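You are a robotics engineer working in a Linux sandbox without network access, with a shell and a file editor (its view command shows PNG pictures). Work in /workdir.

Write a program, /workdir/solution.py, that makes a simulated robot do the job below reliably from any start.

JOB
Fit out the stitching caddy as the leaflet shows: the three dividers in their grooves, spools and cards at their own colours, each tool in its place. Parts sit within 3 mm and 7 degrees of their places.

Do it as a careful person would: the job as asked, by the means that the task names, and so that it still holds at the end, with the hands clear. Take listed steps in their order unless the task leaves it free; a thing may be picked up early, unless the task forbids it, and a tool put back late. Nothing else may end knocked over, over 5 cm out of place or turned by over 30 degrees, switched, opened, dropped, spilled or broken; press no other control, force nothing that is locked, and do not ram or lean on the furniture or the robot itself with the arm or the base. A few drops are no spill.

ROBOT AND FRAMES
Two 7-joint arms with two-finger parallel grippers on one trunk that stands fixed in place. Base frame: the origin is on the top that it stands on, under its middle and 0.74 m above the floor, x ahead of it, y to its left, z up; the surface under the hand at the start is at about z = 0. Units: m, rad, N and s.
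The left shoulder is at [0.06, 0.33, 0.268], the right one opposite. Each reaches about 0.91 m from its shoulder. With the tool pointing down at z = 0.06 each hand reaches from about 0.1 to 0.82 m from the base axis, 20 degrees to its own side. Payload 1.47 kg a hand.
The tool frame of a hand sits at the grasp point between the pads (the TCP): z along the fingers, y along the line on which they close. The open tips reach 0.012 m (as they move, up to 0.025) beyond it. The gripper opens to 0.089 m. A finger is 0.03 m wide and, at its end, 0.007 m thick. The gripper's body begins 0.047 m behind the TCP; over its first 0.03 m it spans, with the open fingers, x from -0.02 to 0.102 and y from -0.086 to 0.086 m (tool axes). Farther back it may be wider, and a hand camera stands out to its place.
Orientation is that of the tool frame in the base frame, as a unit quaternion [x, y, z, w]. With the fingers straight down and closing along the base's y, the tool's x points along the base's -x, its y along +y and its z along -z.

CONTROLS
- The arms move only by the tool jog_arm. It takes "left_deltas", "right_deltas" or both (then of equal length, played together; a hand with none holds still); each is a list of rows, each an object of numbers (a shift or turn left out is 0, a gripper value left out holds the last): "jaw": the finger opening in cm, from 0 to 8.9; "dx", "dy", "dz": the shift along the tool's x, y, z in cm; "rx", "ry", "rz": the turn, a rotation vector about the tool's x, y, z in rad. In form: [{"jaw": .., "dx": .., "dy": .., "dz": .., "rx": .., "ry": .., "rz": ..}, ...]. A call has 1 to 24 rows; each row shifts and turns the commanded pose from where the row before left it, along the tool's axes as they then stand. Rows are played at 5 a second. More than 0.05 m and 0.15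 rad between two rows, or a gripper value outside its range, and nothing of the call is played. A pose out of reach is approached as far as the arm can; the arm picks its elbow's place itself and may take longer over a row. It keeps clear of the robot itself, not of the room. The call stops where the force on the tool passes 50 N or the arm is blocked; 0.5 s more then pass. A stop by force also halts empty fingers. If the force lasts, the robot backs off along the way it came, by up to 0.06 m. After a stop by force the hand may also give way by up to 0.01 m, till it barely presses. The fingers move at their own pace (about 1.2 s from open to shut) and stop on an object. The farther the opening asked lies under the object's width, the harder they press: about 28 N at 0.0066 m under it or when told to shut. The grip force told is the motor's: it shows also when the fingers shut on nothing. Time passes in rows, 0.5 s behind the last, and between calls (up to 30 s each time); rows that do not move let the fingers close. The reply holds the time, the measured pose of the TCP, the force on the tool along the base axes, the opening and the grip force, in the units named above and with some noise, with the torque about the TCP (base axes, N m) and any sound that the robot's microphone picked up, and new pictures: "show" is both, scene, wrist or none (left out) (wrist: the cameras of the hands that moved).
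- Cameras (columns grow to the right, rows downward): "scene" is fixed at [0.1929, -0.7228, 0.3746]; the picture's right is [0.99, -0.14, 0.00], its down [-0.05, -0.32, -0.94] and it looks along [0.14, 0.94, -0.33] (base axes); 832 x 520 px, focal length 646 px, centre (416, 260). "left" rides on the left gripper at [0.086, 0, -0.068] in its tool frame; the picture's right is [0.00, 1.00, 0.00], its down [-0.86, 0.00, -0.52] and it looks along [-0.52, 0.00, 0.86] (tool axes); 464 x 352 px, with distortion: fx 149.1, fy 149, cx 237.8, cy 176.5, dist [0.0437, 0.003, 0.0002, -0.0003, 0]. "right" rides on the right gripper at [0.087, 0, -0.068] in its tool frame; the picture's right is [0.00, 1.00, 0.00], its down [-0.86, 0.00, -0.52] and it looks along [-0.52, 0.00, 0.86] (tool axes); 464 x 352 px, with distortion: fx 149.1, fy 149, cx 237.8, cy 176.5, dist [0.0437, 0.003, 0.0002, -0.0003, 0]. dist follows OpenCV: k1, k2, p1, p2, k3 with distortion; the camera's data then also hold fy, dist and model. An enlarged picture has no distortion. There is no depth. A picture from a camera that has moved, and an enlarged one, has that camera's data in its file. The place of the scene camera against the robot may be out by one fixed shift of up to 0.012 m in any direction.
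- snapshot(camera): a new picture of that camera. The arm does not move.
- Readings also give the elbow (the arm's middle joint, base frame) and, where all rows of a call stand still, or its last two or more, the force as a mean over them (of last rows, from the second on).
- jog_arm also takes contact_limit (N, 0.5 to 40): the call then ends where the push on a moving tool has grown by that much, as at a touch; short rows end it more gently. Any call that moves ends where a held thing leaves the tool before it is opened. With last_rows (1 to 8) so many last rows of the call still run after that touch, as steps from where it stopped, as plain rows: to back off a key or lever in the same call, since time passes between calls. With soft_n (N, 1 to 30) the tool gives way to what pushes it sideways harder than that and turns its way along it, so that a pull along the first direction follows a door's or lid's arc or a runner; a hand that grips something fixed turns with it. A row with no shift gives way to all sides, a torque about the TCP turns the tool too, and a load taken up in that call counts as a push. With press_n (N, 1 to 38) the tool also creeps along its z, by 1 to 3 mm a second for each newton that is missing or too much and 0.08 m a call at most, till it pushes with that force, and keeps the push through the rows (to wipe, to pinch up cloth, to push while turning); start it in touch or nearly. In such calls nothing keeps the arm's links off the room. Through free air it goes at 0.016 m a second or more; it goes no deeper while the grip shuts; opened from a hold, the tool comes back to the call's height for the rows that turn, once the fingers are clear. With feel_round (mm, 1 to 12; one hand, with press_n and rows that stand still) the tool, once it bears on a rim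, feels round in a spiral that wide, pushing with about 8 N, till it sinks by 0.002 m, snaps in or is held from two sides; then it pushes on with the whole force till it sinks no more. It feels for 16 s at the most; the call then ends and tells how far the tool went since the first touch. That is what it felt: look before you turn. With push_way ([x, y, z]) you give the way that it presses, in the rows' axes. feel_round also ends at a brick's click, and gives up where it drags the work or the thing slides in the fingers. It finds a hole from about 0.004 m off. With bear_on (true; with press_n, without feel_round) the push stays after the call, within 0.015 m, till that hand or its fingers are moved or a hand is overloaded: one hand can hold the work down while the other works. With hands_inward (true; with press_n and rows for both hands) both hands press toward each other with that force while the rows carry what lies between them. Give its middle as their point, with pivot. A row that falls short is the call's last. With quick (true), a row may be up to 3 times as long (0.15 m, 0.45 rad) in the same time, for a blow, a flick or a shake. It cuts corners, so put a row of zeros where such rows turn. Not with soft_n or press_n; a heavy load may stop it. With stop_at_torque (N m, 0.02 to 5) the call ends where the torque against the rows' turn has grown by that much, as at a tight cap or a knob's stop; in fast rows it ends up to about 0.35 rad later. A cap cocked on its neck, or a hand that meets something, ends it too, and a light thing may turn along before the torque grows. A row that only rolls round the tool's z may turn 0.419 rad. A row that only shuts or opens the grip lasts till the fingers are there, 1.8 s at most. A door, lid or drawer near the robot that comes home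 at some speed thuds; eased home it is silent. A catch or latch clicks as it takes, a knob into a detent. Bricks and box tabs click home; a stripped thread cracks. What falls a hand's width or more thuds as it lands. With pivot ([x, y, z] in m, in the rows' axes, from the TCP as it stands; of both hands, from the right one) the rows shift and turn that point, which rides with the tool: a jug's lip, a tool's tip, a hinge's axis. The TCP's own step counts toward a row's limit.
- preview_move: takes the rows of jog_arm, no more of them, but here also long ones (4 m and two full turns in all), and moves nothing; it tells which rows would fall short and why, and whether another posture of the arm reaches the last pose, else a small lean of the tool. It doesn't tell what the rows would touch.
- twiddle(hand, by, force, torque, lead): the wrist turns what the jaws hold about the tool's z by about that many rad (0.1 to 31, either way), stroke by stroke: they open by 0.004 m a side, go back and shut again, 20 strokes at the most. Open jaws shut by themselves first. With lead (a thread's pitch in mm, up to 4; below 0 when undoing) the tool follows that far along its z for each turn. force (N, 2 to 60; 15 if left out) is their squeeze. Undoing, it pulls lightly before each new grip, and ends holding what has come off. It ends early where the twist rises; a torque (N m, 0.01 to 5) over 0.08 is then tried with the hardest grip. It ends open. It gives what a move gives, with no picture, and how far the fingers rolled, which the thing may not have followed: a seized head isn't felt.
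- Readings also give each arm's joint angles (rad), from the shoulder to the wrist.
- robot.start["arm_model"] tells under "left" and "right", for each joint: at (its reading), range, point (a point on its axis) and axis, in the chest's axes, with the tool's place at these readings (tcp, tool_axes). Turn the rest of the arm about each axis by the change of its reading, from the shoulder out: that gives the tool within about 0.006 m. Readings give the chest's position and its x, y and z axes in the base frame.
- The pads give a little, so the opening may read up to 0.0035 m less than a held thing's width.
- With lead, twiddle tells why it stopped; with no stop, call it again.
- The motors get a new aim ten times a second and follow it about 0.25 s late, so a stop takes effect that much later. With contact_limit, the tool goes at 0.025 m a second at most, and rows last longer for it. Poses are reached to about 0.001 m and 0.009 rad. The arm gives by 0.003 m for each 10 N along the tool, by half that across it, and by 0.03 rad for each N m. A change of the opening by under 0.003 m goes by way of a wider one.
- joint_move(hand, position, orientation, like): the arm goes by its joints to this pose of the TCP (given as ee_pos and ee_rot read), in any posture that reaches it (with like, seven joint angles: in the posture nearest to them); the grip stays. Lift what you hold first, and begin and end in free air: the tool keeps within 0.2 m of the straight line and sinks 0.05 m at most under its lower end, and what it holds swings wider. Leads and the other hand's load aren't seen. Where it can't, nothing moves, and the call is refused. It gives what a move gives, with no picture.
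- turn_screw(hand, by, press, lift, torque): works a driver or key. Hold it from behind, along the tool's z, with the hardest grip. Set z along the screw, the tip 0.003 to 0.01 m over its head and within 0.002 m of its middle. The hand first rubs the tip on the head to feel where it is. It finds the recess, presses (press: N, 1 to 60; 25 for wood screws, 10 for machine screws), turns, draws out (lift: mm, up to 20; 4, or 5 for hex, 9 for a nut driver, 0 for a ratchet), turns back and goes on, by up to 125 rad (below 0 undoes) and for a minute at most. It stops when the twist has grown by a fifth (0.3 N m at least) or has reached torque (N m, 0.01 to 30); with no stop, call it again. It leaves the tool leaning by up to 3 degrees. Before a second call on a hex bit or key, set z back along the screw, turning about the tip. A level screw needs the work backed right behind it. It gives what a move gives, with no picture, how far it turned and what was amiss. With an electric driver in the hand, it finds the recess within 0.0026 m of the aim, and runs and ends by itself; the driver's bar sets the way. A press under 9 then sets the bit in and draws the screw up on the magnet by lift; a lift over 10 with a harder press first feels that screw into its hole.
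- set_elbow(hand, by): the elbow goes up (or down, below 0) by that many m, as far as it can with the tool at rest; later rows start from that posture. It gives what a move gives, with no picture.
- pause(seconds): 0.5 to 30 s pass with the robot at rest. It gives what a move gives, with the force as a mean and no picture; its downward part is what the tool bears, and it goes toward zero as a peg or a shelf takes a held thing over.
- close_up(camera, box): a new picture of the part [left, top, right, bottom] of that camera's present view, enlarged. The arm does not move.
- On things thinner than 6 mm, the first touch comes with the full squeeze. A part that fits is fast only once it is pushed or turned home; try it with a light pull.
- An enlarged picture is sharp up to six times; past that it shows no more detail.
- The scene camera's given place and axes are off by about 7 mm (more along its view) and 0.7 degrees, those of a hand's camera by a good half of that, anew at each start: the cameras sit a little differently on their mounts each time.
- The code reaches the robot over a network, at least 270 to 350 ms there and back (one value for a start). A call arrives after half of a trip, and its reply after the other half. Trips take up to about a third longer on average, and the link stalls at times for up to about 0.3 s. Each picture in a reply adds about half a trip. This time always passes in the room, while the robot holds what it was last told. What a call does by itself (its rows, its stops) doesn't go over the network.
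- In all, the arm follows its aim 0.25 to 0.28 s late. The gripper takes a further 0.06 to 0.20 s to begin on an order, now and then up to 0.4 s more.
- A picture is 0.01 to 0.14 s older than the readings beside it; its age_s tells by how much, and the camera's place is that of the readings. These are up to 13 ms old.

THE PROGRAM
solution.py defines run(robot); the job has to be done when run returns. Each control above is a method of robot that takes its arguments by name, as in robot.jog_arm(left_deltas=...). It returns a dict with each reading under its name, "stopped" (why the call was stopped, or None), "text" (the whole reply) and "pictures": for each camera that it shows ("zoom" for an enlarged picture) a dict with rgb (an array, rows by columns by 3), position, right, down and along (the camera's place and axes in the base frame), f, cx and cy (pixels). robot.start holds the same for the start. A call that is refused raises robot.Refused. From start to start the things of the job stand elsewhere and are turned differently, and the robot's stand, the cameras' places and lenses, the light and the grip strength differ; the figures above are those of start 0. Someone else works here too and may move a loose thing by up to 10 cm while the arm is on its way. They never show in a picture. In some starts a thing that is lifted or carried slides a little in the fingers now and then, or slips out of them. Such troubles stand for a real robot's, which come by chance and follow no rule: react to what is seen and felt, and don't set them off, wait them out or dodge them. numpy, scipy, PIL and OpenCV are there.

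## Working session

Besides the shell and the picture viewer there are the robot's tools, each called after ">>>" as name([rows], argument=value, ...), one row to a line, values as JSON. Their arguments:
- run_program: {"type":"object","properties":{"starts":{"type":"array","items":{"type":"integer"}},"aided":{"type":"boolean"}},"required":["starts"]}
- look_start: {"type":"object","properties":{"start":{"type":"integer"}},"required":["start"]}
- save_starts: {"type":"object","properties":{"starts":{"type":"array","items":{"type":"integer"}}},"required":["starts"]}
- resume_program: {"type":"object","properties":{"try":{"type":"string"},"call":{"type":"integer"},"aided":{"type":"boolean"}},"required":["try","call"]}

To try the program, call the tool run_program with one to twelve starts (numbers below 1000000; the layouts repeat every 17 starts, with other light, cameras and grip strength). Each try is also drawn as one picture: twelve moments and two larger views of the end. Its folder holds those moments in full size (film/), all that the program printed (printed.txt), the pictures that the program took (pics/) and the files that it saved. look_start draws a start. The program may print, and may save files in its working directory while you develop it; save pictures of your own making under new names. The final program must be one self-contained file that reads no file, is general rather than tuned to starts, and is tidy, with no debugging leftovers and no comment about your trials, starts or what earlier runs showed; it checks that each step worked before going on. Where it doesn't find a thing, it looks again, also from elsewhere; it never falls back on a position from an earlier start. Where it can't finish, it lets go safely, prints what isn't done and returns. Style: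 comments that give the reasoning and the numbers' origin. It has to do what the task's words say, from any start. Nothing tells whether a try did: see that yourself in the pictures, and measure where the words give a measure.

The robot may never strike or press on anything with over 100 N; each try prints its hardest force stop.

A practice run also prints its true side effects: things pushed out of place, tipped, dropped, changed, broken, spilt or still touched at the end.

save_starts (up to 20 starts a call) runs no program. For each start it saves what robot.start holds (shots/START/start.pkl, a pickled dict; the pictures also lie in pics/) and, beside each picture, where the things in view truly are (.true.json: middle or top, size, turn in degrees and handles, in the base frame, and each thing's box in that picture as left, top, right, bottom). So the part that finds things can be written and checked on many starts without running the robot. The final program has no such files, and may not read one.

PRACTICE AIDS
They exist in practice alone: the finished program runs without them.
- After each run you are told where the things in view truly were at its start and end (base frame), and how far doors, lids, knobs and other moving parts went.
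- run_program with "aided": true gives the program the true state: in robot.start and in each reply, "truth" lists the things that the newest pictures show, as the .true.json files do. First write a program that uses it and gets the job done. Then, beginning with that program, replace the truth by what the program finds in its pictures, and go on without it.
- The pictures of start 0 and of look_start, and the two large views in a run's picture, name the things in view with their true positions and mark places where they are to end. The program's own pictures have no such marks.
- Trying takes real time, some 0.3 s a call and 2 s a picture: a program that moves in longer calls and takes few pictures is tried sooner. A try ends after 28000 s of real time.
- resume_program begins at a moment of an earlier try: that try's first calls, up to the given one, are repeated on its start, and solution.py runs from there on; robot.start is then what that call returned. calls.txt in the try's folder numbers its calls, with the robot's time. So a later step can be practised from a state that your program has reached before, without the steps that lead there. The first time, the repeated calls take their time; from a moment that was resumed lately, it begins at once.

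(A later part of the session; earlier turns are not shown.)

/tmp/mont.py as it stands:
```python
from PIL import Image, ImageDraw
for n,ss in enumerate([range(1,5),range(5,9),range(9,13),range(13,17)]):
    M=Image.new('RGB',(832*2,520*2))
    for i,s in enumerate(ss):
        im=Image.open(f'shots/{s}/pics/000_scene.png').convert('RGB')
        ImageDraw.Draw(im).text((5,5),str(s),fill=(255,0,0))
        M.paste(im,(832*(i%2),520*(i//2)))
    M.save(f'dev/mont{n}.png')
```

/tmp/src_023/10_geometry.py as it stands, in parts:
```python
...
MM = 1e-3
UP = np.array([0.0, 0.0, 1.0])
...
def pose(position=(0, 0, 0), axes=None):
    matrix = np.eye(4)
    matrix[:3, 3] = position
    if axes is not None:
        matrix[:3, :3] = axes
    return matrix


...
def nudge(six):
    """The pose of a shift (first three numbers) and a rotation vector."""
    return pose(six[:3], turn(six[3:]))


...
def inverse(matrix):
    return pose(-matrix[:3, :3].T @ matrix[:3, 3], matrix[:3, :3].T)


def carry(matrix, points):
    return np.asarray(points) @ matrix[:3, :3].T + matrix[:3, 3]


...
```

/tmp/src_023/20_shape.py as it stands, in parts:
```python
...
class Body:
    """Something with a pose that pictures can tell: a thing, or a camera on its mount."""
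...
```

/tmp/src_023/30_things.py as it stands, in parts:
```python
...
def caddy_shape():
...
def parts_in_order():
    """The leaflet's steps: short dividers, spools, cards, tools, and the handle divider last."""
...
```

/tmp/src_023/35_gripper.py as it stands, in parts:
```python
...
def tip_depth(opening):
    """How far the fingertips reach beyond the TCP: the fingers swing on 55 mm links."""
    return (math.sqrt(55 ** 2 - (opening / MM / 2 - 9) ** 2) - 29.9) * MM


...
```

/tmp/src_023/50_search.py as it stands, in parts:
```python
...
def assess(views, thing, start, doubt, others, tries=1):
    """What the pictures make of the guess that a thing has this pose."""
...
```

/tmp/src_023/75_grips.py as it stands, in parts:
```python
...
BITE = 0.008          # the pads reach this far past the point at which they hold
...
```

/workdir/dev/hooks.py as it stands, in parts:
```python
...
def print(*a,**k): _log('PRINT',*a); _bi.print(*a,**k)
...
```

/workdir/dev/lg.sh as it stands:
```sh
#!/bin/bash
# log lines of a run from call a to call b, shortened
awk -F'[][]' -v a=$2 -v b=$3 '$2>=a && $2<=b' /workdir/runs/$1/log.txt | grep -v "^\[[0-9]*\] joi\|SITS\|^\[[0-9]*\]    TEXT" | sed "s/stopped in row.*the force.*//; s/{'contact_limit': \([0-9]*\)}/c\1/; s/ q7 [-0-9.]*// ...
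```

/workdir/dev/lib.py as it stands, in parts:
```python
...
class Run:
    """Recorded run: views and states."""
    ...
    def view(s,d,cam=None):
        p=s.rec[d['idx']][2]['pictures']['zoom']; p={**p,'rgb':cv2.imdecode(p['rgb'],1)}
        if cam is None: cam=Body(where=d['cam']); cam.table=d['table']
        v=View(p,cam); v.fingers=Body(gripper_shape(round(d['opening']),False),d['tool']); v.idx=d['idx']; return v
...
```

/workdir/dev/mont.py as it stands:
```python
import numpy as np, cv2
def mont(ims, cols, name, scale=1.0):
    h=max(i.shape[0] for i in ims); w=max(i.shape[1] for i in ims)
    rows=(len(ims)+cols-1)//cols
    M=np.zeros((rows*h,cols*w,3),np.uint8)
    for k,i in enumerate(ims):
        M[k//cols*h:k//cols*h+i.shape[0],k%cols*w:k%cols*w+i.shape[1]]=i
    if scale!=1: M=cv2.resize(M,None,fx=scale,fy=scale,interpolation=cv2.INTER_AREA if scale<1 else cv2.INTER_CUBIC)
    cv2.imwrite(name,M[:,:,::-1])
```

View /workdir/runs/023_start14/film.png

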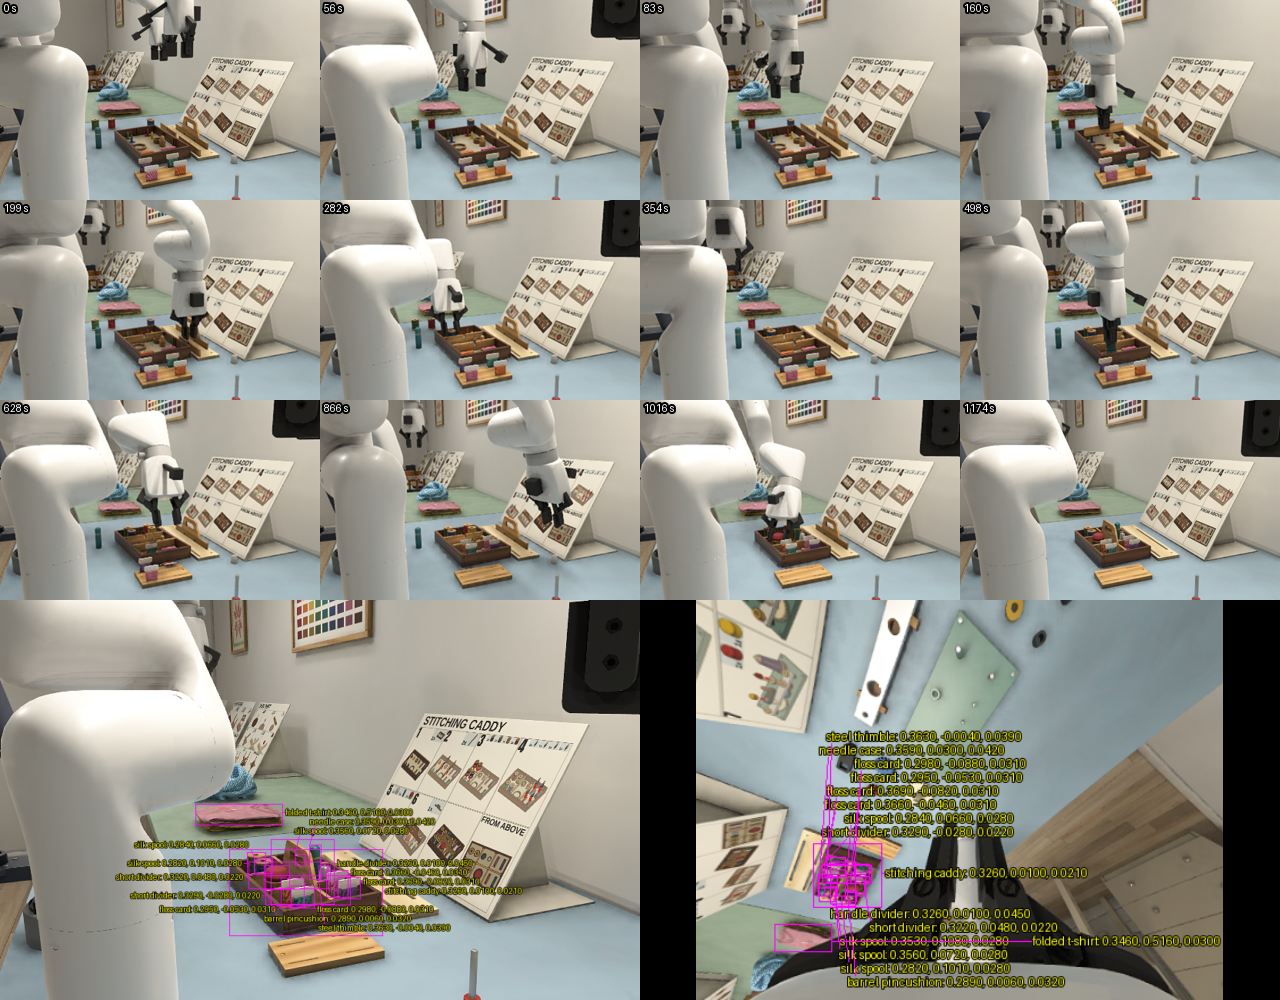

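```bash
cd /workdir; dev/lg.sh 023_start14 318 368 210; echo; dev/lg.sh 023_start15 300 356 210
```

```text
[318] jog l 8 c3 [329.1,-139.7,39.1] F [-0.6,0.0,1.0] o 44.6 0.0  
[319] jog l 5 c2 [327.4,-141.6,35.6] F [-0.2,0.2,-0.3] o 44.6 0.1  
[320] jog l 1  [327.9,-141.3,36.6] F [0.7,1.3,2.3] o 34.0 23.5  
[321] jog l 7 c12 [329.2,-141.8,50.6] F [-0.1,0.4,-0.8] o 34.0 24.2  
[322] jog l 24  [337.5,-67.1,115.1] F [0.0,-0.1,-0.7] o 34.0 24.3  
[323] jog l 24  [331.7,12.1,201.0] F [-0.4,-0.1,0.2] o 34.0 23.6  
[325] jog r 1  [359.5,-328.9,300.0] F [0.1,0.0,-0.1] o 23.8 0.1  
[327] jog r 8  [331.2,-132.6,246.7] F [0.3,0.1,-0.1] o 23.8 0.0  
[328]   fit#90 orange card q=0.80 moved [0.9,0.4,-0.6] rot [-0.3,0.6,-0.6] TRUE off [-0.3,-1.6,-0.3] tilt 44 yaw 89.0
[328]   met 0.81
[329] jog r 4  [334.3,-55.4,246.9] F [0.4,0.5,-0.1] o 23.8 0.0  
[330] jog r 4 c8 [333.4,-55.1,242.9] F [-0.2,0.0,-0.5] o 23.8 0.1  
[331]   fit#91 orange card q=0.88 moved [0.8,-0.5,1.2] rot [-0.2,-0.3,-0.1] TRUE off [-1.0,-0.5,-0.8] tilt 44 yaw 89.0
[331]   met 0.95
[332] jog r 11 c3 [332.1,-41.8,226.2] F [-0.2,0.2,0.0] o 23.8 0.1  
[333] jog r 1  [332.1,-41.8,226.2] F [0.2,0.3,-0.2] o 1.9 20.0  
[334] jog l 1  [331.6,11.7,200.7] F [-0.4,-0.1,-0.3] o 35.2 0.1  
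[335] jog l 1  [331.6,11.7,200.7] F [0.1,-0.6,0.7] o 45.3 0.1  
[336] jog l 5  [332.0,81.4,270.8] F [0.0,-0.2,-0.3] o 45.3 0.1  
[339] jog r 7 c12 [333.1,-42.3,240.7] F [-0.1,-0.4,-1.0] o 1.9 20.2  
[340] jog r 13  [293.8,-52.9,111.6] F [-0.5,0.5,0.3] o 1.9 20.4  
[341]   fit#92 caddy q=0.88 moved [0.2,-0.0,0.0] rot [0.0,0.0,-0.0] TRUE off [-1.0,-0.8,0.9] tilt 0 yaw -85.0
[341]   fit#93 orange card q=0.93 moved [-0.0,0.2,-0.0] rot [0.0,-0.0,-0.1] TRUE off [-0.8,-0.8,-0.9] tilt 0 yaw 95.0
[341]   miss [-0.52,0.13,42.92] in hand [0.2,-0.2,60.5] rot [0.0,0.1,0.1]
[342] jog r 14 c4 [294.8,-53.1,81.6] F [-0.1,0.4,-0.7] o 1.9 20.0  
[343]   fit#94 caddy q=0.82 moved [-0.0,0.0,-0.0] rot [0.0,0.0,0.0] TRUE off [-1.0,-0.8,0.9] tilt 0 yaw -85.0
[343]   fit#95 orange card q=0.92 moved [-0.1,-0.1,-0.1] rot [-0.1,0.0,-0.0] TRUE off [-1.1,-1.0,-0.3] tilt 0 yaw 95.0
[343]   miss [0.71,0.12,13.34] in hand [0.1,-0.2,60.5] rot [-0.0,0.0,0.1]
[343]   lined [0.71,0.12,13.34]
[344] jog r 10 c3 [294.5,-53.2,76.9] F [-0.2,0.7,0.1] o 1.9 19.6 STOP 
[345] jog r 24 {'press_n': 3} [294.2,-53.5,76.5] F [-0.3,-0.8,3.3] o 1.9 19.2  
[346] jog r 5 c3 [293.7,-52.6,76.5] F [-0.2,-0.5,0.6] o 1.9 19.6 STOP 
[347] jog r 24 {'press_n': 3} [294.4,-52.2,76.5] F [-1.2,-0.7,2.7] o 1.9 20.1  
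[348] jog r 5 c3 [294.1,-51.8,76.5] F [0.1,0.6,1.1] o 1.9 19.8 STOP 
[349] jog r 24 {'press_n': 3} [293.6,-51.8,76.5] F [-1.9,-0.8,3.9] o 1.9 19.5  
[350] jog r 5 c3 [293.6,-52.0,76.5] F [-1.5,0.5,1.0] o 1.9 19.6 STOP 
[351]   fit#96 caddy q=0.82 moved [-0.0,0.0,0.0] rot [-0.0,0.0,-0.0] TRUE off [-0.0,-0.8,0.9] tilt 0 yaw -85.0
[351]   fit#97 trial q=0.77 moved [-0.6,0.6,0.0] rot [-0.0,-0.0,1.4] 
[352] jog r 9 c12 [295.3,-51.5,97.8] F [0.2,-0.2,-0.1] o 1.6 19.5  
[353]   fit#98 caddy q=0.84 moved [0.2,0.1,0.0] rot [0.0,-0.0,0.0] TRUE off [-0.2,-0.6,0.9] tilt 0 yaw -85.0
[353]   fit#99 orange card q=0.51 moved [-0.1,-0.1,0.0] rot [-0.2,-0.0,-0.2] TRUE off [-0.3,-1.0,-8.1] tilt 1 yaw 95.0
[353]   miss [1.66,1.12,21.35] in hand [0.9,-0.1,68.3] rot [-0.2,0.3,0.2]
[354] jog r 7 c4 [295.8,-52.7,88.5] F [-0.1,-0.6,0.0] o 1.6 19.8  
[355]   fit#100 caddy q=0.86 moved [-0.2,0.1,-0.0] rot [0.0,0.0,-0.0] TRUE off [-0.3,-0.8,0.9] tilt 0 yaw -85.0
[355]   fit#101 orange card q=0.72 moved [-0.2,-0.3,-0.5] rot [-0.4,-0.2,0.3] TRUE off [-1.2,-1.3,0.3] tilt 0 yaw 95.0
[355]   miss [1.46,0.13,11.68] in hand [0.8,0.3,68.8] rot [-0.6,0.5,-0.2]
[356] jog r 3 c4 [295.8,-52.6,89.6] F [-0.2,0.6,0.4] o 1.6 19.3  
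[357] jog r 3 c4 [295.8,-52.6,89.5] F [0.5,0.0,0.0] o 1.6 19.6  
[358] jog r 3 c4 [295.8,-52.4,88.3] F [0.0,0.0,-0.2] o 1.6 19.9  
[359] jog r 3 c4 [295.7,-53.8,88.3] F [-1.2,0.0,0.4] o 1.6 19.6  
[359]   lined [1.16,-0.14,11.49]
[360] jog r 8 c3 [295.2,-53.5,82.7] F [0.3,0.8,-1.3] o 1.6 19.8  
[361] jog r 7 c4 [294.8,-53.8,76.9] F [0.0,0.2,0.2] o 1.6 19.4 STOP 
[362] jog r 1  [294.8,-53.7,76.9] F [-0.2,0.7,0.6] o 2.0 3.5  
[363] jog r 1  [294.8,-53.7,76.9] F [0.1,0.9,-0.2] o 9.8 0.0  
[364] jog r 9 c4 [294.8,-54.0,96.7] F [-0.4,-0.3,-0.4] o 9.8 0.0  
[365] jog r 3  [293.4,-54.2,134.5] F [-0.2,0.7,-0.1] o 9.8 0.2  
[366] jog r 4  [296.3,-91.7,134.0] F [0.2,0.6,0.0] o 9.8 0.0  
[367]   fit#102 caddy q=0.89 moved [-0.1,-0.1,-0.0] rot [0.0,-0.0,0.0] TRUE off [-0.1,-1.0,0.9] tilt 0 yaw -85.0
[367]   fit#103 trial q=0.86 moved [-0.0,-0.2,-0.2] rot [-0.0,-0.2,-0.6] 
[367]   fit#104 trial q=0.25 moved [2.5,-5.6,-1.7] rot [-2.6,-5.3,0.6] 
[367]   fit#105 trial q=0.38 moved [-0.0,1.1,0.0] rot [1.8,0.4,0.1] 
[367] ===== purple card cpu 129
[368] jog r 4  [293.8,-91.4,201.7] F [0.6,-0.5,-0.6] o 9.8 0.1  

[300] jog l 1  [287.4,50.6,259.7] F [0.1,1.4,0.1] o 12.7 0.1  
[302] jog l 9  [329.4,48.6,139.5] F [0.0,0.6,-0.6] o 12.7 0.2  
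[303]   fit#85 orange card q=0.84 moved [-0.3,-0.4,-0.0] rot [-0.0,-0.0,0.2] TRUE off [1.2,0.5,-0.0] tilt 0 yaw -90.0
[303]   met 0.85
[304] jog l 4  [329.8,-2.6,140.0] F [-0.7,0.4,0.5] o 12.7 0.0  
[305] jog l 22 c8 [329.8,-3.4,81.0] F [0.0,0.5,0.6] o 12.7 0.1  
[306]   fit#86 orange card q=0.90 moved [0.1,0.1,0.0] rot [0.0,-0.0,-0.1] TRUE off [1.1,0.3,-0.0] tilt 0 yaw -90.0
[306]   met 0.95
[307] jog l 10 c3 [330.8,-2.8,59.1] F [0.5,0.2,0.2] o 12.7 0.0  
[308] jog l 1  [330.8,-2.9,59.1] F [-0.1,1.5,-0.3] o 1.8 24.0  
[309] jog l 7 c12 [330.7,-2.4,71.9] F [-0.7,0.0,0.8] o 1.8 24.2  
[310] jog l 15  [238.1,142.1,113.2] F [0.1,0.0,-0.1] o 1.8 24.1  
[311]   fit#87 caddy q=0.82 moved [-0.3,0.4,-0.0] rot [0.0,0.0,-0.0] TRUE off [0.4,0.4,0.9] tilt 0 yaw -94.0
[311]   fit#88 orange card q=0.65 moved [0.5,0.3,-0.2] rot [-0.2,0.1,0.0] TRUE off [-0.1,0.0,-3.9] tilt 0 yaw -94.0
[311]   miss [-4.53,-0.06,46.15] in hand [-4.7,-0.3,59.5] rot [-0.1,-7.6,-0.1]
[312] jog l 19 c4 [234.9,142.0,78.3] F [-0.3,0.1,-0.3] o 1.8 23.5  
[313]   fit#89 caddy q=0.83 moved [-0.0,0.1,-0.0] rot [0.0,0.0,0.0] TRUE off [0.3,0.4,0.9] tilt 0 yaw -94.0
[313]   fit#90 orange card q=0.73 moved [0.1,0.1,0.0] rot [0.1,-0.0,-0.1] TRUE off [3.1,0.3,-3.9] tilt 7 yaw -94.0
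[313]   miss [0.08,-0.4,10.89] in hand [-4.6,-0.4,59.5] rot [-0.0,-7.5,0.0]
[314] jog l 3 c4 [234.9,142.0,78.3] F [0.2,-0.9,-0.3] o 1.8 24.1  
[315] jog l 3 c4 [234.9,142.0,78.3] F [0.6,0.6,0.1] o 1.8 24.0  
[315]   lined [0.08,-0.4,10.89]
[316] jog l 8 c3 [235.0,141.9,78.3] F [-0.2,0.6,0.6] o 1.8 24.4 STOP 
[317] jog l 24 {'press_n': 3} [234.4,142.0,78.1] F [-1.4,-0.9,3.9] o 1.8 23.8  
[318] jog l 8 c3 [234.5,142.1,78.2] F [-0.2,0.3,0.5] o 1.8 23.9 STOP 
[319] jog l 24 {'press_n': 3} [234.7,141.2,77.9] F [-2.4,-0.6,3.0] o 1.8 24.2  
[320] jog l 7 c3 [234.7,141.0,77.9] F [0.1,0.6,-0.4] o 1.8 24.5 STOP 
[321] jog l 24 {'press_n': 3} [234.2,141.8,76.9] F [-2.5,-0.9,0.7] o 1.8 24.8  
[322] jog l 6 c3 [234.3,141.7,77.0] F [0.0,-0.8,-0.3] o 1.8 24.1 STOP 
[323]   fit#91 caddy q=0.79 moved [0.3,0.9,0.0] rot [-0.0,0.0,0.3] TRUE off [1.5,0.8,0.9] tilt 0 yaw -93.0
[323]   fit#92 trial q=0.62 moved [-0.1,-0.5,-0.0] rot [0.0,-0.0,-1.2] 
[324] jog l 9 c12 [234.8,140.9,94.7] F [0.4,1.3,-0.5] o 1.8 23.8  
[325]   fit#93 caddy q=0.81 moved [-0.2,0.4,-0.0] rot [0.0,0.0,-0.0] TRUE off [1.1,0.6,0.9] tilt 0 yaw -93.0
[325]   fit#94 orange card q=0.77 moved [-0.3,0.4,-1.0] rot [0.4,-0.4,-0.6] TRUE off [3.0,-0.0,-2.5] tilt 8 yaw -94.0
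[325]   miss [-2.07,-0.51,26.47] in hand [-5.1,-0.8,60.4] rot [0.3,-7.2,0.7]
[326] jog l 9 c4 [238.6,141.1,81.2] F [-0.4,0.6,0.9] o 1.8 23.9 STOP 
[327]   fit#95 caddy q=0.87 moved [0.1,-0.2,-0.0] rot [0.0,0.0,0.0] TRUE off [1.3,0.7,0.9] tilt 0 yaw -93.0
[327]   fit#96 orange card q=0.67 moved [-0.1,0.1,0.1] rot [0.1,-0.0,0.1] TRUE off [3.3,0.3,-3.3] tilt 8 yaw -92.0
[327]   miss [4.82,-0.81,13.08] in hand [-2.1,-0.8,60.9] rot [0.4,-3.7,0.5]
[328] jog l 5 c4 [238.3,141.6,80.5] F [-0.3,-0.1,-0.4] o 1.8 24.4  
[329] jog l 3 c4 [237.4,141.1,80.7] F [0.4,-0.3,0.5] o 1.8 24.6  
[329]   lined [0.1,-0.3,12.37]
[330] jog l 9 c3 [237.7,140.8,80.5] F [0.5,-0.1,0.5] o 1.8 24.3 STOP 
[331] jog l 24 {'press_n': 3} [236.6,140.4,72.3] F [0.5,1.5,3.1] o 1.8 24.1  
[332] jog l 6 c4 [236.6,140.7,72.4] F [-0.4,0.1,0.8] o 1.8 24.2 STOP 
[333] jog l 24 {'press_n': 3} [236.8,140.6,72.2] F [-0.8,0.5,4.1] o 1.8 24.0  
[334] jog l 6 c4 [236.7,140.3,72.2] F [0.1,0.3,2.0] o 1.8 23.9 STOP 
[335] jog l 24 {'press_n': 3} [236.7,140.2,72.1] F [-1.0,0.1,2.6] o 1.8 23.6  
[336] jog l 6 c4 [236.6,140.4,72.1] F [-0.9,0.5,1.0] o 1.8 24.5 STOP 
[337]   fit#97 caddy q=0.77 moved [0.1,0.5,0.0] rot [-0.0,-0.0,0.3] TRUE off [0.8,-0.2,0.9] tilt 0 yaw -93.0
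[337]   fit#98 trial q=0.57 moved [-0.8,-0.4,0.0] rot [0.0,-0.0,-1.6] 
[338] jog l 11 c12 [237.3,140.3,95.9] F [0.0,-0.7,-0.1] o 1.8 24.3  
[339]   fit#99 caddy q=0.81 moved [0.1,0.3,-0.0] rot [0.0,0.0,0.1] TRUE off [0.5,-0.1,0.9] tilt 0 yaw -93.0
[339]   fit#100 orange card q=0.72 moved [0.0,0.2,0.0] rot [0.3,0.1,0.2] TRUE off [0.9,-0.3,-2.2] tilt 4 yaw -93.0
[339]   miss [1.58,-0.61,27.05] in hand [0.6,-1.0,61.3] rot [0.6,-0.9,0.3]
[340] jog l 10 c4 [239.9,141.6,80.1] F [0.2,0.3,1.0] o 1.8 23.7  
[341]   fit#101 caddy q=0.85 moved [-0.1,0.0,-0.0] rot [0.0,0.0,0.0] TRUE off [0.5,-0.2,0.9] tilt 0 yaw -93.0
[341]   fit#102 orange card q=0.84 moved [0.1,-0.4,0.0] rot [-0.5,-0.1,0.0] TRUE off [-0.2,0.3,-2.2] tilt 1 yaw -93.0
[341]   miss [0.86,-0.76,11.22] in hand [0.7,-0.6,61.3] rot [0.2,-0.9,0.3]
[342] jog l 3 c4 [240.0,141.4,80.1] F [0.0,0.6,0.2] o 1.8 24.3  
[343] jog l 3 c4 [240.1,141.4,80.2] F [0.0,-0.5,-0.2] o 1.8 24.7  
[344] jog l 3 c4 [240.0,141.5,80.1] F [1.0,0.5,-0.6] o 1.8 24.2  
[345] jog l 3 c4 [239.7,142.4,80.2] F [0.7,-0.1,-0.2] o 1.8 23.9  
[345]   lined [0.74,0.04,11.33]
[346] jog l 8 c3 [240.3,142.3,73.7] F [0.2,-0.3,-0.4] o 1.8 24.7  
[347] jog l 7 c4 [240.4,141.4,71.6] F [0.5,1.2,0.1] o 1.8 24.1 STOP 
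[348] jog l 24 {'press_n': 3} [239.9,141.2,71.1] F [-0.1,1.0,2.8] o 1.8 23.9  
[349] jog l 5 c4 [239.8,141.3,71.1] F [0.1,0.7,2.0] o 1.8 24.1 STOP 
[350] jog l 1  [240.0,141.2,71.2] F [0.2,1.0,0.0] o 1.8 10.9  
[351] jog l 1  [241.0,141.5,71.1] F [0.1,-0.4,0.0] o 9.9 0.2  
[352] jog l 9 c4 [241.6,142.2,91.1] F [0.0,1.1,-0.1] o 9.9 0.2  
[353] jog l 4  [242.9,142.1,134.5] F [0.0,-0.6,-0.9] o 9.9 0.1  
[354] jog l 4  [242.8,101.5,135.7] F [0.4,0.2,0.8] o 9.9 0.0  
[355]   fit#103 caddy q=0.79 moved [0.1,-0.1,0.0] rot [0.0,-0.0,-0.1] TRUE off [0.6,-0.2,0.9] tilt 0 yaw -93.0
[355]   fit#104 trial q=0.82 moved [0.8,-0.3,0.3] rot [-0.1,-0.2,0.3] 
[355]   fit#105 trial q=0.38 moved [2.6,-5.1,-1.5] rot [-0.7,-6.1,-0.4] 
[355]   fit#106 trial q=0.27 moved [-0.1,0.2,-1.3] rot [4.7,1.4,0.8] 
[355] ===== purple card cpu 161
[356] jog l 4  [242.9,100.6,200.2] F [-0.4,0.2,-0.8] o 9.9 0.0  
```

```bash
cd /workdir; cat dev/t_held.py | head -50; cat dev/ov.py; python3 dev/ov.py 023_start15 88,90,94,96,100,102 3
```

```text
from lib import *
np.set_printoptions(linewidth=200,precision=1,suppress=True)
kind=sys.argv[1]; rng=np.random.default_rng(1); ims=[]
shapes={p.name:p.shape for p in parts_in_order()}; shapes['caddy']=caddy_shape()
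for name in sys.argv[2].split(','):
    r=Run(name); seen=set(); cnt=0
    for f in r.fits:
        key=f['views'][-1]['idx']
        if kind in f['name'] and f['pose'][2,3]>0.02 and key not in seen and not np.allclose(f['doubt'][3],0.03):
            seen.add(key); cnt+=1
            if cnt>int(sys.argv[3]): break
            vs=[r.view(d) for d in f['views']]; sh=shapes[f['name']]; oth=[Body(shapes[n],p) for n,p in f['others'] if n=='caddy']
            doubt=np.array([3,.7,3,15,50,10*('div' in kind or 'card' in kind)])*MM; res=[]; t=time.time()
            for k in range(40):
                b=Body(sh,jostle(sh,f['start'],doubt*k/30,1,rng)[0]); q=fit(vs,[b],{b:doubt},np.geomspace(3,.7,6),oth)
                h=inverse(vs[0].fingers.pose)@b.pose; res.append((q,h,b.pose))
            res.sort(key=lambda e:-e[0])
            print(name[-1],f['n'],f"{time.time()-t:.1f}s",' | '.join(f"{q:.2f} {h[0,3]*1e3:.1f} {h[2,3]*1e3:.1f} {np.degrees(math.asin(h[0,2])):.1f}" for q,h,_ in [res[i] for i in (0,1,3,10,20)]))
            b.pose=res[0][2]; ims+=[draw(v,[b],oth)[:,280:650] for v in vs[-2:]]
mont(ims[:20],10,'dev/a.png',0.5)
import sys,cv2,glob
from mont import mont
d=sys.argv[1]; ids=[]
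for a in sys.argv[2].split(','):
    ids+=list(range(int(a.split('-')[0]),int(a.split('-')[-1])+1))
ims=[cv2.imread(f'runs/{d}/ov/{i:03d}.jpg') for i in ids]; ims=[i[:,:,::-1] for i in ims if i is not None]
cols=int(sys.argv[3]) if len(sys.argv)>3 else 3
mont(ims,cols,'dev/a.png',min(1,1800/cols/696))
```

View /workdir/dev/a.png

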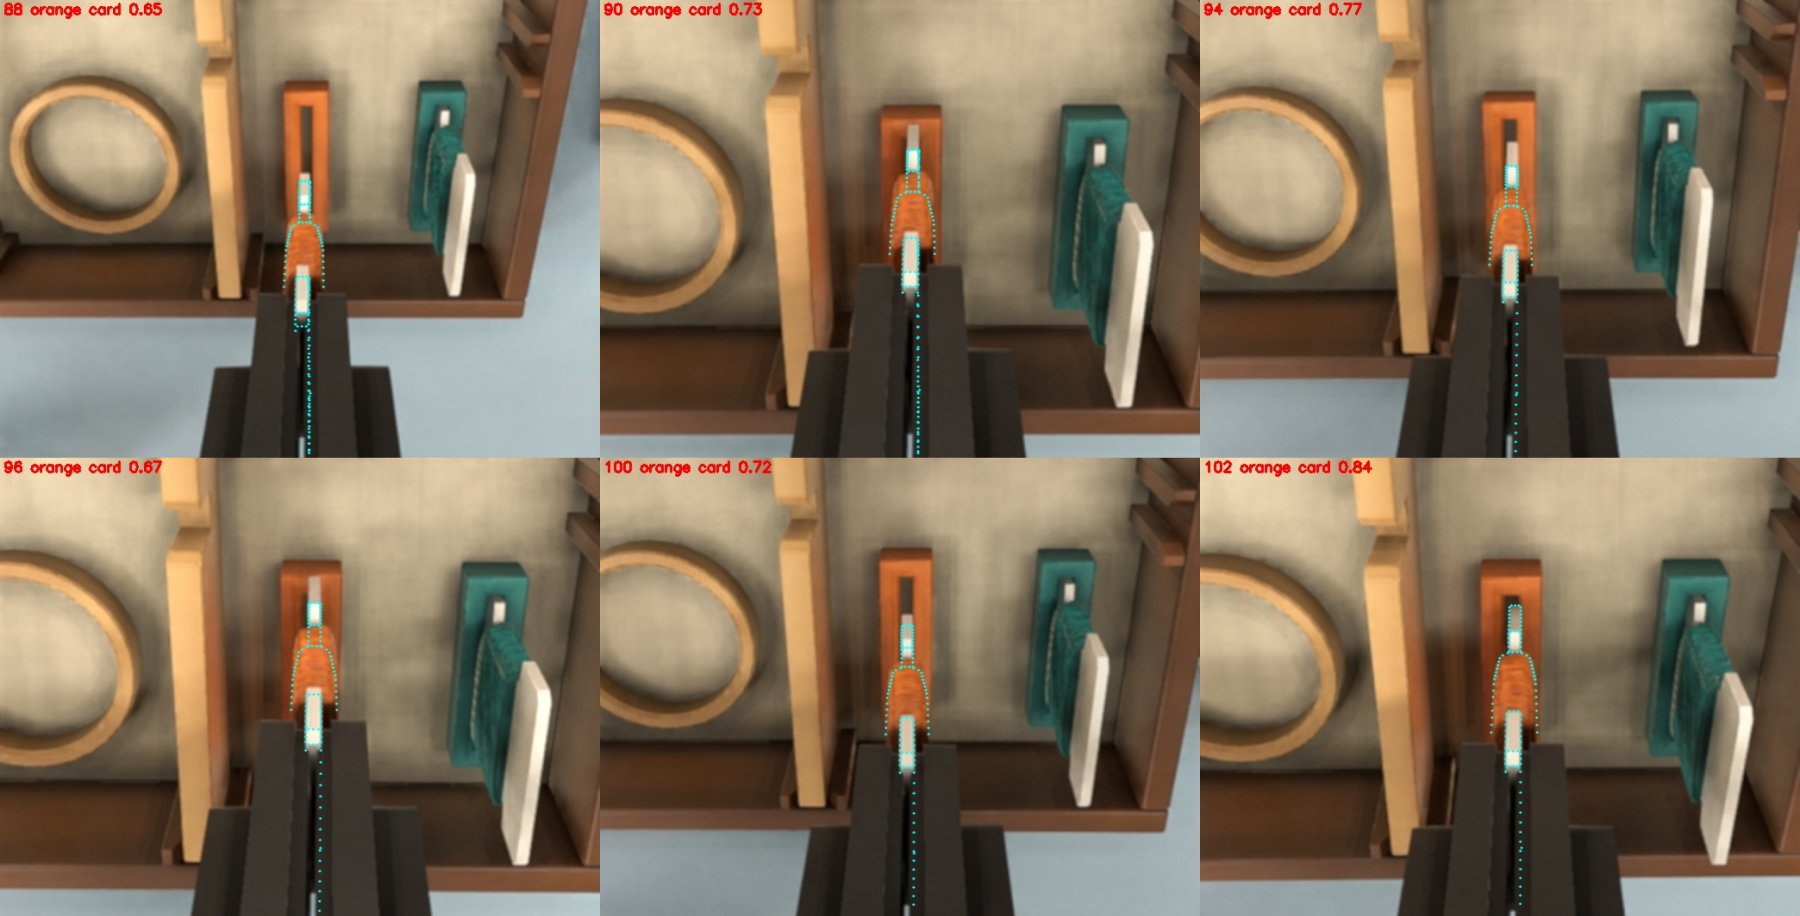

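```bash
cd /workdir; cat > dev/t_inhand.py <<'E'
from lib import *
R=Run(sys.argv[1]); shapes={p.name:p.shape for p in parts_in_order()}; shapes['caddy']=caddy_shape()
for n in map(int,sys.argv[2].split(',')):
    f=next(f for f in R.fits if f['n']==n); vs=[R.view(d) for d in f['views']]
    part=next(p for p in parts_in_order() if p.name==f['name']); others=[Body(shapes[n],p) for n,p in f['others'] if n in shapes]
    tool=vs[0].fingers.pose; before=f['start']; doubt=f['doubt']; pads=tool@pose((0,0,tip_depth(part.width)-BITE/2))
    tr=[t for t in R.rec[f['views'][-1]['idx']][2].get('truth') or [] if part.name.split()[-1] in t['name'] and 'centre' in t]
    t=min(tr,key=lambda t:math.dist(t['centre'],carry(before,part.shape.middle)))
    print(n,part.name,'true off',np.round((t['centre']-carry(before,part.shape.middle))*1000,1),t['tilt'])
    for slide in np.arange(0,14,1.5):
        line=f'{slide:4.1f} '
        for sw in np.arange(-4,5)*0.032:
            r=assess(vs,part,pose(-UP*slide*MM)@pads@nudge([0,0,0,0,sw,0])@inverse(pads)@before,doubt,others)
            line+=f' {r.share:.2f}/{r.merit/max(r.share,1e-3):.2f}'
        print(line)
E
python3 dev/t_inhand.py 023_start15 88; python3 dev/t_inhand.py 023_start14 99
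```

```text
88 orange card true off [ 0.4  0.4 -4.1] 0
 0.0  0.76/0.31 0.65/0.29 0.63/0.29 0.62/0.30 0.65/0.31 0.63/0.30 0.65/0.38 0.63/0.42 0.58/0.42
 1.5  0.74/0.32 0.71/0.32 0.73/0.34 0.65/0.33 0.63/0.31 0.56/0.44 0.60/0.44 0.55/0.42 0.48/0.42
 3.0  0.55/0.34 0.56/0.33 0.62/0.34 0.60/0.44 0.75/0.45 0.61/0.46 0.58/0.44 0.53/0.43 0.48/0.41
 4.5  0.53/0.33 0.51/0.40 0.60/0.44 0.62/0.44 0.74/0.46 0.60/0.46 0.51/0.45 0.54/0.44 0.53/0.44
 6.0  0.47/0.43 0.53/0.42 0.58/0.43 0.60/0.45 0.72/0.47 0.59/0.46 0.60/0.45 0.51/0.42 0.50/0.42
 7.5  0.50/0.40 0.53/0.42 0.54/0.44 0.56/0.45 0.51/0.45 0.46/0.45 0.43/0.43 0.52/0.43 0.51/0.44
 9.0  0.49/0.40 0.52/0.42 0.45/0.43 0.43/0.43 0.43/0.43 0.45/0.42 0.45/0.40 0.43/0.38 0.38/0.38
10.5  0.55/0.41 0.47/0.42 0.43/0.42 0.41/0.42 0.38/0.38 0.40/0.38 0.41/0.37 0.37/0.40 0.40/0.40
12.0  0.49/0.42 0.47/0.42 0.41/0.39 0.43/0.39 0.38/0.38 0.38/0.41 0.36/0.40 0.36/0.40 0.32/0.40
13.5  0.45/0.43 0.44/0.40 0.40/0.39 0.46/0.39 0.41/0.41 0.35/0.43 0.36/0.42 0.31/0.42 0.30/0.41
99 orange card true off [-0.4 -1.  -8.1] 1
 0.0  0.45/0.18 0.55/0.24 0.52/0.27 0.58/0.28 0.50/0.26 0.51/0.26 0.51/0.27 0.54/0.27 0.55/0.25
 1.5  0.55/0.24 0.56/0.28 0.66/0.29 0.54/0.29 0.49/0.30 0.64/0.29 0.55/0.30 0.54/0.28 0.58/0.25
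 3.0  0.61/0.24 0.60/0.29 0.66/0.29 0.59/0.29 0.63/0.30 0.59/0.30 0.61/0.27 0.61/0.28 0.62/0.35
 4.5  0.67/0.29 0.75/0.30 0.71/0.29 0.64/0.30 0.64/0.30 0.64/0.29 0.62/0.31 0.74/0.36 0.71/0.36
 6.0  0.72/0.29 0.67/0.30 0.70/0.28 0.71/0.28 0.61/0.28 0.69/0.31 0.78/0.36 0.75/0.36 0.69/0.37
 7.5  0.71/0.30 0.69/0.28 0.65/0.26 0.70/0.28 0.92/0.34 0.82/0.35 0.72/0.36 0.66/0.35 0.63/0.35
 9.0  0.67/0.29 0.66/0.29 0.66/0.28 0.63/0.29 0.87/0.35 0.77/0.34 0.64/0.35 0.61/0.34 0.66/0.36
10.5  0.59/0.28 0.71/0.30 0.69/0.31 0.70/0.32 0.87/0.35 0.73/0.34 0.69/0.34 0.66/0.34 0.58/0.36
12.0  0.63/0.26 0.66/0.29 0.68/0.31 0.70/0.29 0.64/0.33 0.60/0.34 0.62/0.33 0.55/0.34 0.49/0.37
13.5  0.62/0.24 0.55/0.26 0.52/0.24 0.50/0.28 0.44/0.29 0.44/0.30 0.42/0.32 0.38/0.31 0.46/0.32
```

```bash
cd /workdir; cat dev/drop.py | head -80; cat dev/cover.py dev/covsum.py dev/t_block.py; ls -la /tmp/*.pkl
```

```text
"""drop.py N: simulate N drops per part and layout along the planned carry; save rest poses."""
from lib import *
def solid(part):
    if 'spool' in part.name:
        return Shape().lathe(0,0,[(14,0,'b'),(14.9,0.9,'b'),(14.9,3,'b'),(13.5,4.9,'b'),(13.5,34.9,'b'),(14.9,36.8,'b'),(14.9,38.9,'b'),(14,39.8,'b')])
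    return part.shape
def simulate(part,P,v,w,others,rng,T=1.0,dt=0.0025,mu=0.55,push=None):
    sh=solid(part); S=sh.surface[0]; com=S.mean(0); I=np.cov((S-com).T)*0.75; I=np.trace(I)*np.eye(3)-I; Ii=np.linalg.inv(I)
    pts=np.vstack([sh.edge_rows[::max(1,len(sh.edge_rows)//260),:3],sh.corners[:: max(1,len(sh.corners)//40)] if part.period else np.zeros((0,3)),S[:60]])-com
    planes=np.concatenate([np.concatenate([t.shape.planes[...,:3]@t.pose[:3,:3].T,(t.shape.planes[...,3]-t.shape.planes[...,:3]@t.pose[:3,:3].T@t.pose[:3,3])[...,None]],2) for t in others])
    lo=np.array([carry(t.pose,h).min(0) for t in others for h in t.shape.hulls]); hi=np.array([carry(t.pose,h).max(0) for t in others for h in t.shape.hulls])
    op=np.vstack([carry(t.pose,t.shape.edge_rows[:,:3]) for t in others]); op=op[op[:,2]>0.0083]
    R=P[:3,:3].copy(); x=carry(P,com); calm=0
    for k in range(int(T/dt)):
        v=v+dt*np.array([0,0,-9.81]); r=pts@R.T; p=x+r; a,b=p.min(0)-0.001,p.max(0)+0.001; m=0.0002+np.linalg.norm(v)*dt
        rs,ns,ds=[],[],[]
        c=p[:,2]<m; rs.append(r[c]); ns.append(np.tile(UP,(c.sum(),1))); ds.append(p[c,2])
        near=np.flatnonzero(((hi>a)&(lo<b)).all(1))
        if len(near):
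            h=(p@planes[near,:,:3].reshape(-1,3).T+planes[near,:,3].ravel()).reshape(len(p),len(near),-1); d=h.max(2); j=d.argmin(1); d=d[np.arange(len(p)),j]; c=np.flatnonzero(d<m)
            n=planes[near[j[c]],h[c,j[c]].argmax(1),:3]; ok=n[:,2]>-0.5; rs.append(r[c][ok]); ns.append(n[ok]); ds.append(d[c][ok])
            q=op[((op>a)&(op<b)).all(1)]
            if len(q):
                l=(q-x)@R+com; h=(l@sh.planes[...,:3].reshape(-1,3).T+sh.planes[...,3].ravel()).reshape(len(q),len(sh.planes),-1); d=h.max(2); j=d.argmin(1); d=d[np.arange(len(q)),j]; c=np.flatnonzero(d<m)
                n=-sh.planes[j[c],h[c,j[c]].argmax(1),:3]@R.T; ok=n[:,2]>-0.3; rs.append((q[c]-x)[ok]); ns.append(n[ok]); ds.append(d[c][ok])
        r,n,d=np.vstack(rs),np.vstack(ns),np.concatenate(ds); vo=np.zeros((len(d),3))
        if push:
            g,t0,t1=push; L=math.dist(t0[:3,3],t1[:3,3]); way=unit(t1[:3,3]-t0[:3,3]); tool=shifted(t0,way*0.08*k*dt)
            l=carry(inverse(tool),p); h=(l@g.planes[...,:3].reshape(-1,3).T+g.planes[...,3].ravel()).reshape(len(p),len(g.planes),-1); e=h.max(2); j=e.argmin(1); e=e[np.arange(len(p)),j]; c=np.flatnonzero(e<m+0.0002)
            r=np.vstack([r,p[c]-x]); n=np.vstack([n,g.planes[j[c],h[c,j[c]].argmax(1),:3]@tool[:3,:3].T]); d=np.r_[d,e[c]]; vo=np.vstack([vo,np.tile(way*0.08,(len(c),1))]); calm=0
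            if 0.08*k*dt>L or e.min()<-0.0012: push=None
        if len(d):
            if len(d)>10:
                keep=[d.argmin()]; f=np.hstack([r,n*0.02]); far=np.linalg.norm(f-f[keep[0]],axis=1)
                for _ in range(9): keep.append((far-3*d).argmax()); far=np.minimum(far,np.linalg.norm(f-f[keep[-1]],axis=1))
                r,n,d,vo=r[keep],n[keep],d[keep],vo[keep]
            t1=unit(np.cross(n,[0.31,0.57,0.2])); B=np.stack([n,t1,np.cross(n,t1)],1); J=np.concatenate([B,np.cross(r[:,None],B)],2).reshape(-1,6)
            Mi=np.eye(6); Mi[3:,3:]=R@Ii@R.T; A=J@Mi@J.T; rhs=J@np.r_[v,w]-np.einsum('nij,nj->ni',B,vo).ravel(); rhs[::3]+=np.where(d>0,d/dt,np.maximum(0.15*d/dt,-0.05))
            L=np.linalg.eigvalsh(A)[-1]; lam=np.zeros(len(rhs)); y=lam
            for it in range(40):
                z=(y-(A@y+rhs)/L).reshape(-1,3); z[:,0]=np.maximum(z[:,0],0); tn=np.hypot(z[:,1],z[:,2])+1e-12; z[:,1:]*=np.minimum(1,mu*z[:,0]/tn)[:,None]; z=z.ravel()
                y=z+it/(it+3)*(z-lam); lam=z
            u=np.r_[v,w]+Mi@J.T@lam; v,w=u[:3],u[3:]*(1-5*dt)
        x=x+v*dt; R=turn(w*dt)@R
        calm=calm+1 if np.linalg.norm(v)<0.004 and np.linalg.norm(w)<0.2 else 0
        if calm>20: break
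    return pose(x-R@com,R)
def carry_path(job,part):
    plan=min(next(job.options(part))[0],key=lambda p:p.cost); h=plan.hand; h.part,h.grip=part,plan.grip; h.in_hand=inverse(plan.grip.tool)
    t=plan.start@plan.grip.tool; h.trim=np.eye(4); h.reading={h.side+'_ee_pos':t[:3,3],h.side+'_ee_rot':Rotation.from_matrix(t[:3,:3]).as_quat()}
    way=[]; job.carefully=lambda hand,*poses,touch=None: way.extend(poses); job.carry_over(h,plan.place); del job.carefully; h.part=None
    return [s@h.in_hand for s in in_steps(way,0.02,0.09)]
if __name__=='__main__':
    N=int(sys.argv[1]); out=[]
    for run in sys.argv[3:]:
        R=Run(run); rng=np.random.default_rng(len(out)); job=R.job(0); sc=job.scene
        for i,part in enumerate(sc.parts):
            try: way=carry_path(job,part)
            except ValueError: print('no plan',part.name); way=None
            for _ in range(N if way else 0):
                k=rng.integers(0,len(way)-1); v=(way[k+1][:3,3]-way[k][:3,3])/0.2; P=way[k]@nudge(np.r_[0,0,-0.004,rng.normal(size=3)*0.04])
                out.append((run,i,simulate(part,P,v,rng.normal(size=3)*1.0,sc.known(part),rng)))
            part.seated=True; sc.update_seated()
        print(run,len(out),flush=True); pickle.dump(out,open(sys.argv[2],'wb'))
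"""cover.py drops.pkl out.pkl [prev.pkl: only those that had none]: first option with a plan for each simulated drop"""
from lib import *
drops=pickle.load(open(sys.argv[1],'rb')); prev=pickle.load(open(sys.argv[3],'rb')) if len(sys.argv)>3 else None
jobs={}
def setup(run,i,P):
    if run not in jobs: R=Run(run); jobs[run]=R.job(0),[x[1] for x in R.states[0][1]['things'][3:]]
    job,home=jobs[run]; sc=job.scene
    for k,p in enumerate(sc.parts): p.seated=k<i; p.pose=home[k]; p.lost=False
    sc.update_seated(); sc.parts[i].pose=P; return job,sc.parts[i]
if __name__=='__main__':
  res=[]
  for n,(run,i,P) in enumerate(drops):
    if prev and prev[n][0]>=0: res.append(prev[n]); continue
    job,part=setup(run,i,P); t=time.time(); o=-1
    if job.scene.in_place(part): o=0
    else:
      for k,(plans,fin) in enumerate(job.options(part)):
        if plans: o=k+(k>0 and not part.period); break
    res.append((o,time.time()-t))
  pickle.dump(res,open(sys.argv[2],'wb'))
from lib import *
import collections
D=sum([pickle.load(open(f'/tmp/drops{k}.pkl','rb')) for k in 'AB'],[]); C=sum([pickle.load(open(f'/tmp/{sys.argv[1]}{k}.pkl','rb')) for k in 'AB'],[])
parts=parts_in_order(); T=collections.defaultdict(collections.Counter)
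for (run,i,P),(o,t) in zip(D,C): n=parts[i].name; T[n.split()[-1] if parts[i].reversible else n][o]+=1
for k,v in T.items(): print(k,sorted(v.items()))
print('none',sum(o<0 for o,_ in C),'of',len(C),'time',np.percentile([t for _,t in C],[50,90,100]).round(1))
from cover import *
for n,(run,i,P) in enumerate(drops):
    if prev[n][0]>=0: continue
    job,part=setup(run,i,P); sc=job.scene; line=f'{n} {part.name} {run[9:]}:'; st=part.pose@part.alike; fam=list(makeshift_grips(part)); t=time.time()
    def free(): return sum(any(job.ends(part,f[-1],st,f[-1].gap).values()) for f in fam)
    f=free(); line+=f' grips {f} {time.time()-t:.0f}s'
    if not f:
        for o in sorted([o for o in sc.parts if o.seated],key=lambda o:cKDTree(o.cloud).query(part.cloud)[0].min())[:3]:
            o.lost=True; f=free(); o.lost=False
            out=any(any(job.ends(o,g,o.pose@o.alike,g.gap).values()) for g in top_grips(o))
            line+=f' | {o.name} {f} {out}'
    print(line,flush=True)
-rw-r--r-- 1 agent agent  2125 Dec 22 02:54 /tmp/c1A.pkl
-rw-r--r-- 1 agent agent  2116 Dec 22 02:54 /tmp/c1B.pkl
-rw-r--r-- 1 agent agent  2119 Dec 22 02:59 /tmp/c2A.pkl
-rw-r--r-- 1 agent agent  2107 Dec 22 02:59 /tmp/c2B.pkl
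-rw-r--r-- 1 agent agent 26903 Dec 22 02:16 /tmp/dropsA.pkl
-rw-r--r-- 1 agent agent 26911 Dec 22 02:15 /tmp/dropsB.pkl
-rw-r--r-- 1 agent agent 63149 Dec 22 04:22 /tmp/search_a_0.pkl
-rw-r--r-- 1 agent agent 98864 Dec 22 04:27 /tmp/search_a_1.pkl
-rw-r--r-- 1 agent agent 47765 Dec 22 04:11 /tmp/search_old_0.pkl
-rw-r--r-- 1 agent agent 75800 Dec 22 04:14 /tmp/search_old_1.pkl
```

```bash
cd /workdir; grep -h -B3 "slipped out" runs/01[0-9]*/log.txt runs/02*/log.txt | grep "STOP" | cut -c1-200 | head -40; grep -c "slipped out" runs/01[3-9]*/log.txt runs/02*/log.txt | tr '\n' ' '
```

```text
[608] jog r 24  t 1611.1 [384.3, -121.2, 99.3] F [-0.2, 0.2, -0.1] o 0.0 22.6 q7 -0.33 STOP stopped in row 10 (right hand): the held thing left the tool; the commanded pose is now the measured one 
[1676] jog l 16  t 2866.7 [303.6, 286.3, 112.1] F [0.1, 0.5, -0.3] o 25.6 0.1 q7 0.63 STOP stopped in row 1 (left hand): the held thing left the tool; the commanded pose is now the measured one 
[305] jog l 19  t 643.7 [323.7, -104.0, 95.8] F [0.7, 0.7, 1.4] o 0.0 22.4 q7 1.051 STOP stopped in row 11 (left hand): the held thing left the tool; the commanded pose is now the measured one 
[463] jog l 24  t 954.2 [271.5, -185.1, 54.9] F [1.3, -0.2, -0.1] o 6.0 0.0 q7 0.965 STOP stopped in row 8 (left hand): the held thing left the tool; the commanded pose is now the measured one 
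[789] jog r 21  t 1579.4 [421.2, -87.5, 82.9] F [0.5, 0.1, -0.5] o 5.8 0.1 q7 -1.281 STOP stopped in row 12 (right hand): the held thing left the tool; the commanded pose is now the measured one 
[611] jog r 24  t 1239.2 [375.6, -91.7, 69.6] F [-0.8, 1.8, 0.0] o 25.7 0.0 q7 1.218 STOP stopped in row 12 (right hand): the held thing left the tool; the commanded pose is now the measured one 
[225] jog l 10  t 485.5 [328.8, 82.7, 100.2] F [-0.1, -0.3, -0.1] o 17.6 0.1 q7 -0.906 STOP stopped in row 10 (left hand): the held thing left the tool; the commanded pose is now the measured one 
[273] jog l 24  t 578.9 [343.4, 168.5, 89.4] F [0.2, 0.3, 0.3] o 18.1 0.1 q7 1.084 STOP stopped in row 7 (left hand): the held thing left the tool; the commanded pose is now the measured one 
[495] jog l 17  t 1041.0 [370.6, 334.3, 144.3] F [-0.2, -0.3, 0.6] o 0.1 22.5 q7 -1.429 STOP stopped in row 10 (left hand): the held thing left the tool; the commanded pose is now the measured one 
[362] jog l 12  t 724.9 [289.0, 256.1, 111.3] F [0.2, 0.9, -0.1] o 0.0 22.9 q7 0.278 STOP stopped in row 10 (left hand): the held thing left the tool; the commanded pose is now the measured one 
[433] jog r 18  t 821.2 [322.0, -78.7, 125.3] F [-0.4, 0.4, 0.0] o 0.0 23.0 q7 0.686 STOP stopped in row 12 (right hand): the held thing left the tool; the commanded pose is now the measured one 
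[269] jog r 14  t 552.7 [314.9, -113.3, 129.0] F [0.3, -1.3, 0.6] o 0.2 19.3 q7 0.569 STOP stopped in row 10 (right hand): the held thing left the tool; the commanded pose is now the measured one 
runs/014_start0/log.txt:0 runs/014_start3/log.txt:0 runs/015_start0/log.txt:0 runs/016_start0/log.txt:0 runs/016_start1/log.txt:1 runs/016_start12/log.txt:0 runs/016_start2/log.txt:1 runs/016_start5/log.txt:1 runs/016_start9/log.txt:0 runs/017_start0/log.txt:3 runs/017_start1/log.txt:1 runs/017_start12/log.txt:0 runs/017_start2/log.txt:2 runs/017_start5/log.txt:1 runs/017_start9/log.txt:0 runs/018_start3/log.txt:0 runs/018_start6/log.txt:0 runs/019_start3/log.txt:0 runs/020_start3/log.txt:0 runs/021_start10/log.txt:0 runs/021_start4/log.txt:0 runs/021_start7/log.txt:0 runs/022_start11/log.txt:0 runs/022_start6/log.txt:1 runs/022_start8/log.txt:1 runs/023_start11/log.txt:0 runs/023_start13/log.txt:0 runs/023_start14/log.txt:1 runs/023_start15/log.txt:0 runs/023_start16/log.txt:0 
```

```bash
cd /workdir; (python3 dev/cover.py /tmp/dropsA.pkl /tmp/c3A.pkl &) ; time python3 dev/cover.py /tmp/dropsB.pkl /tmp/c3B.pkl; sleep 20; python3 dev/covsum.py c3
```

```text
Still running in the background as job /tmp/bash_jobs.1000/4f598b3eb24d (pid 8283).
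```

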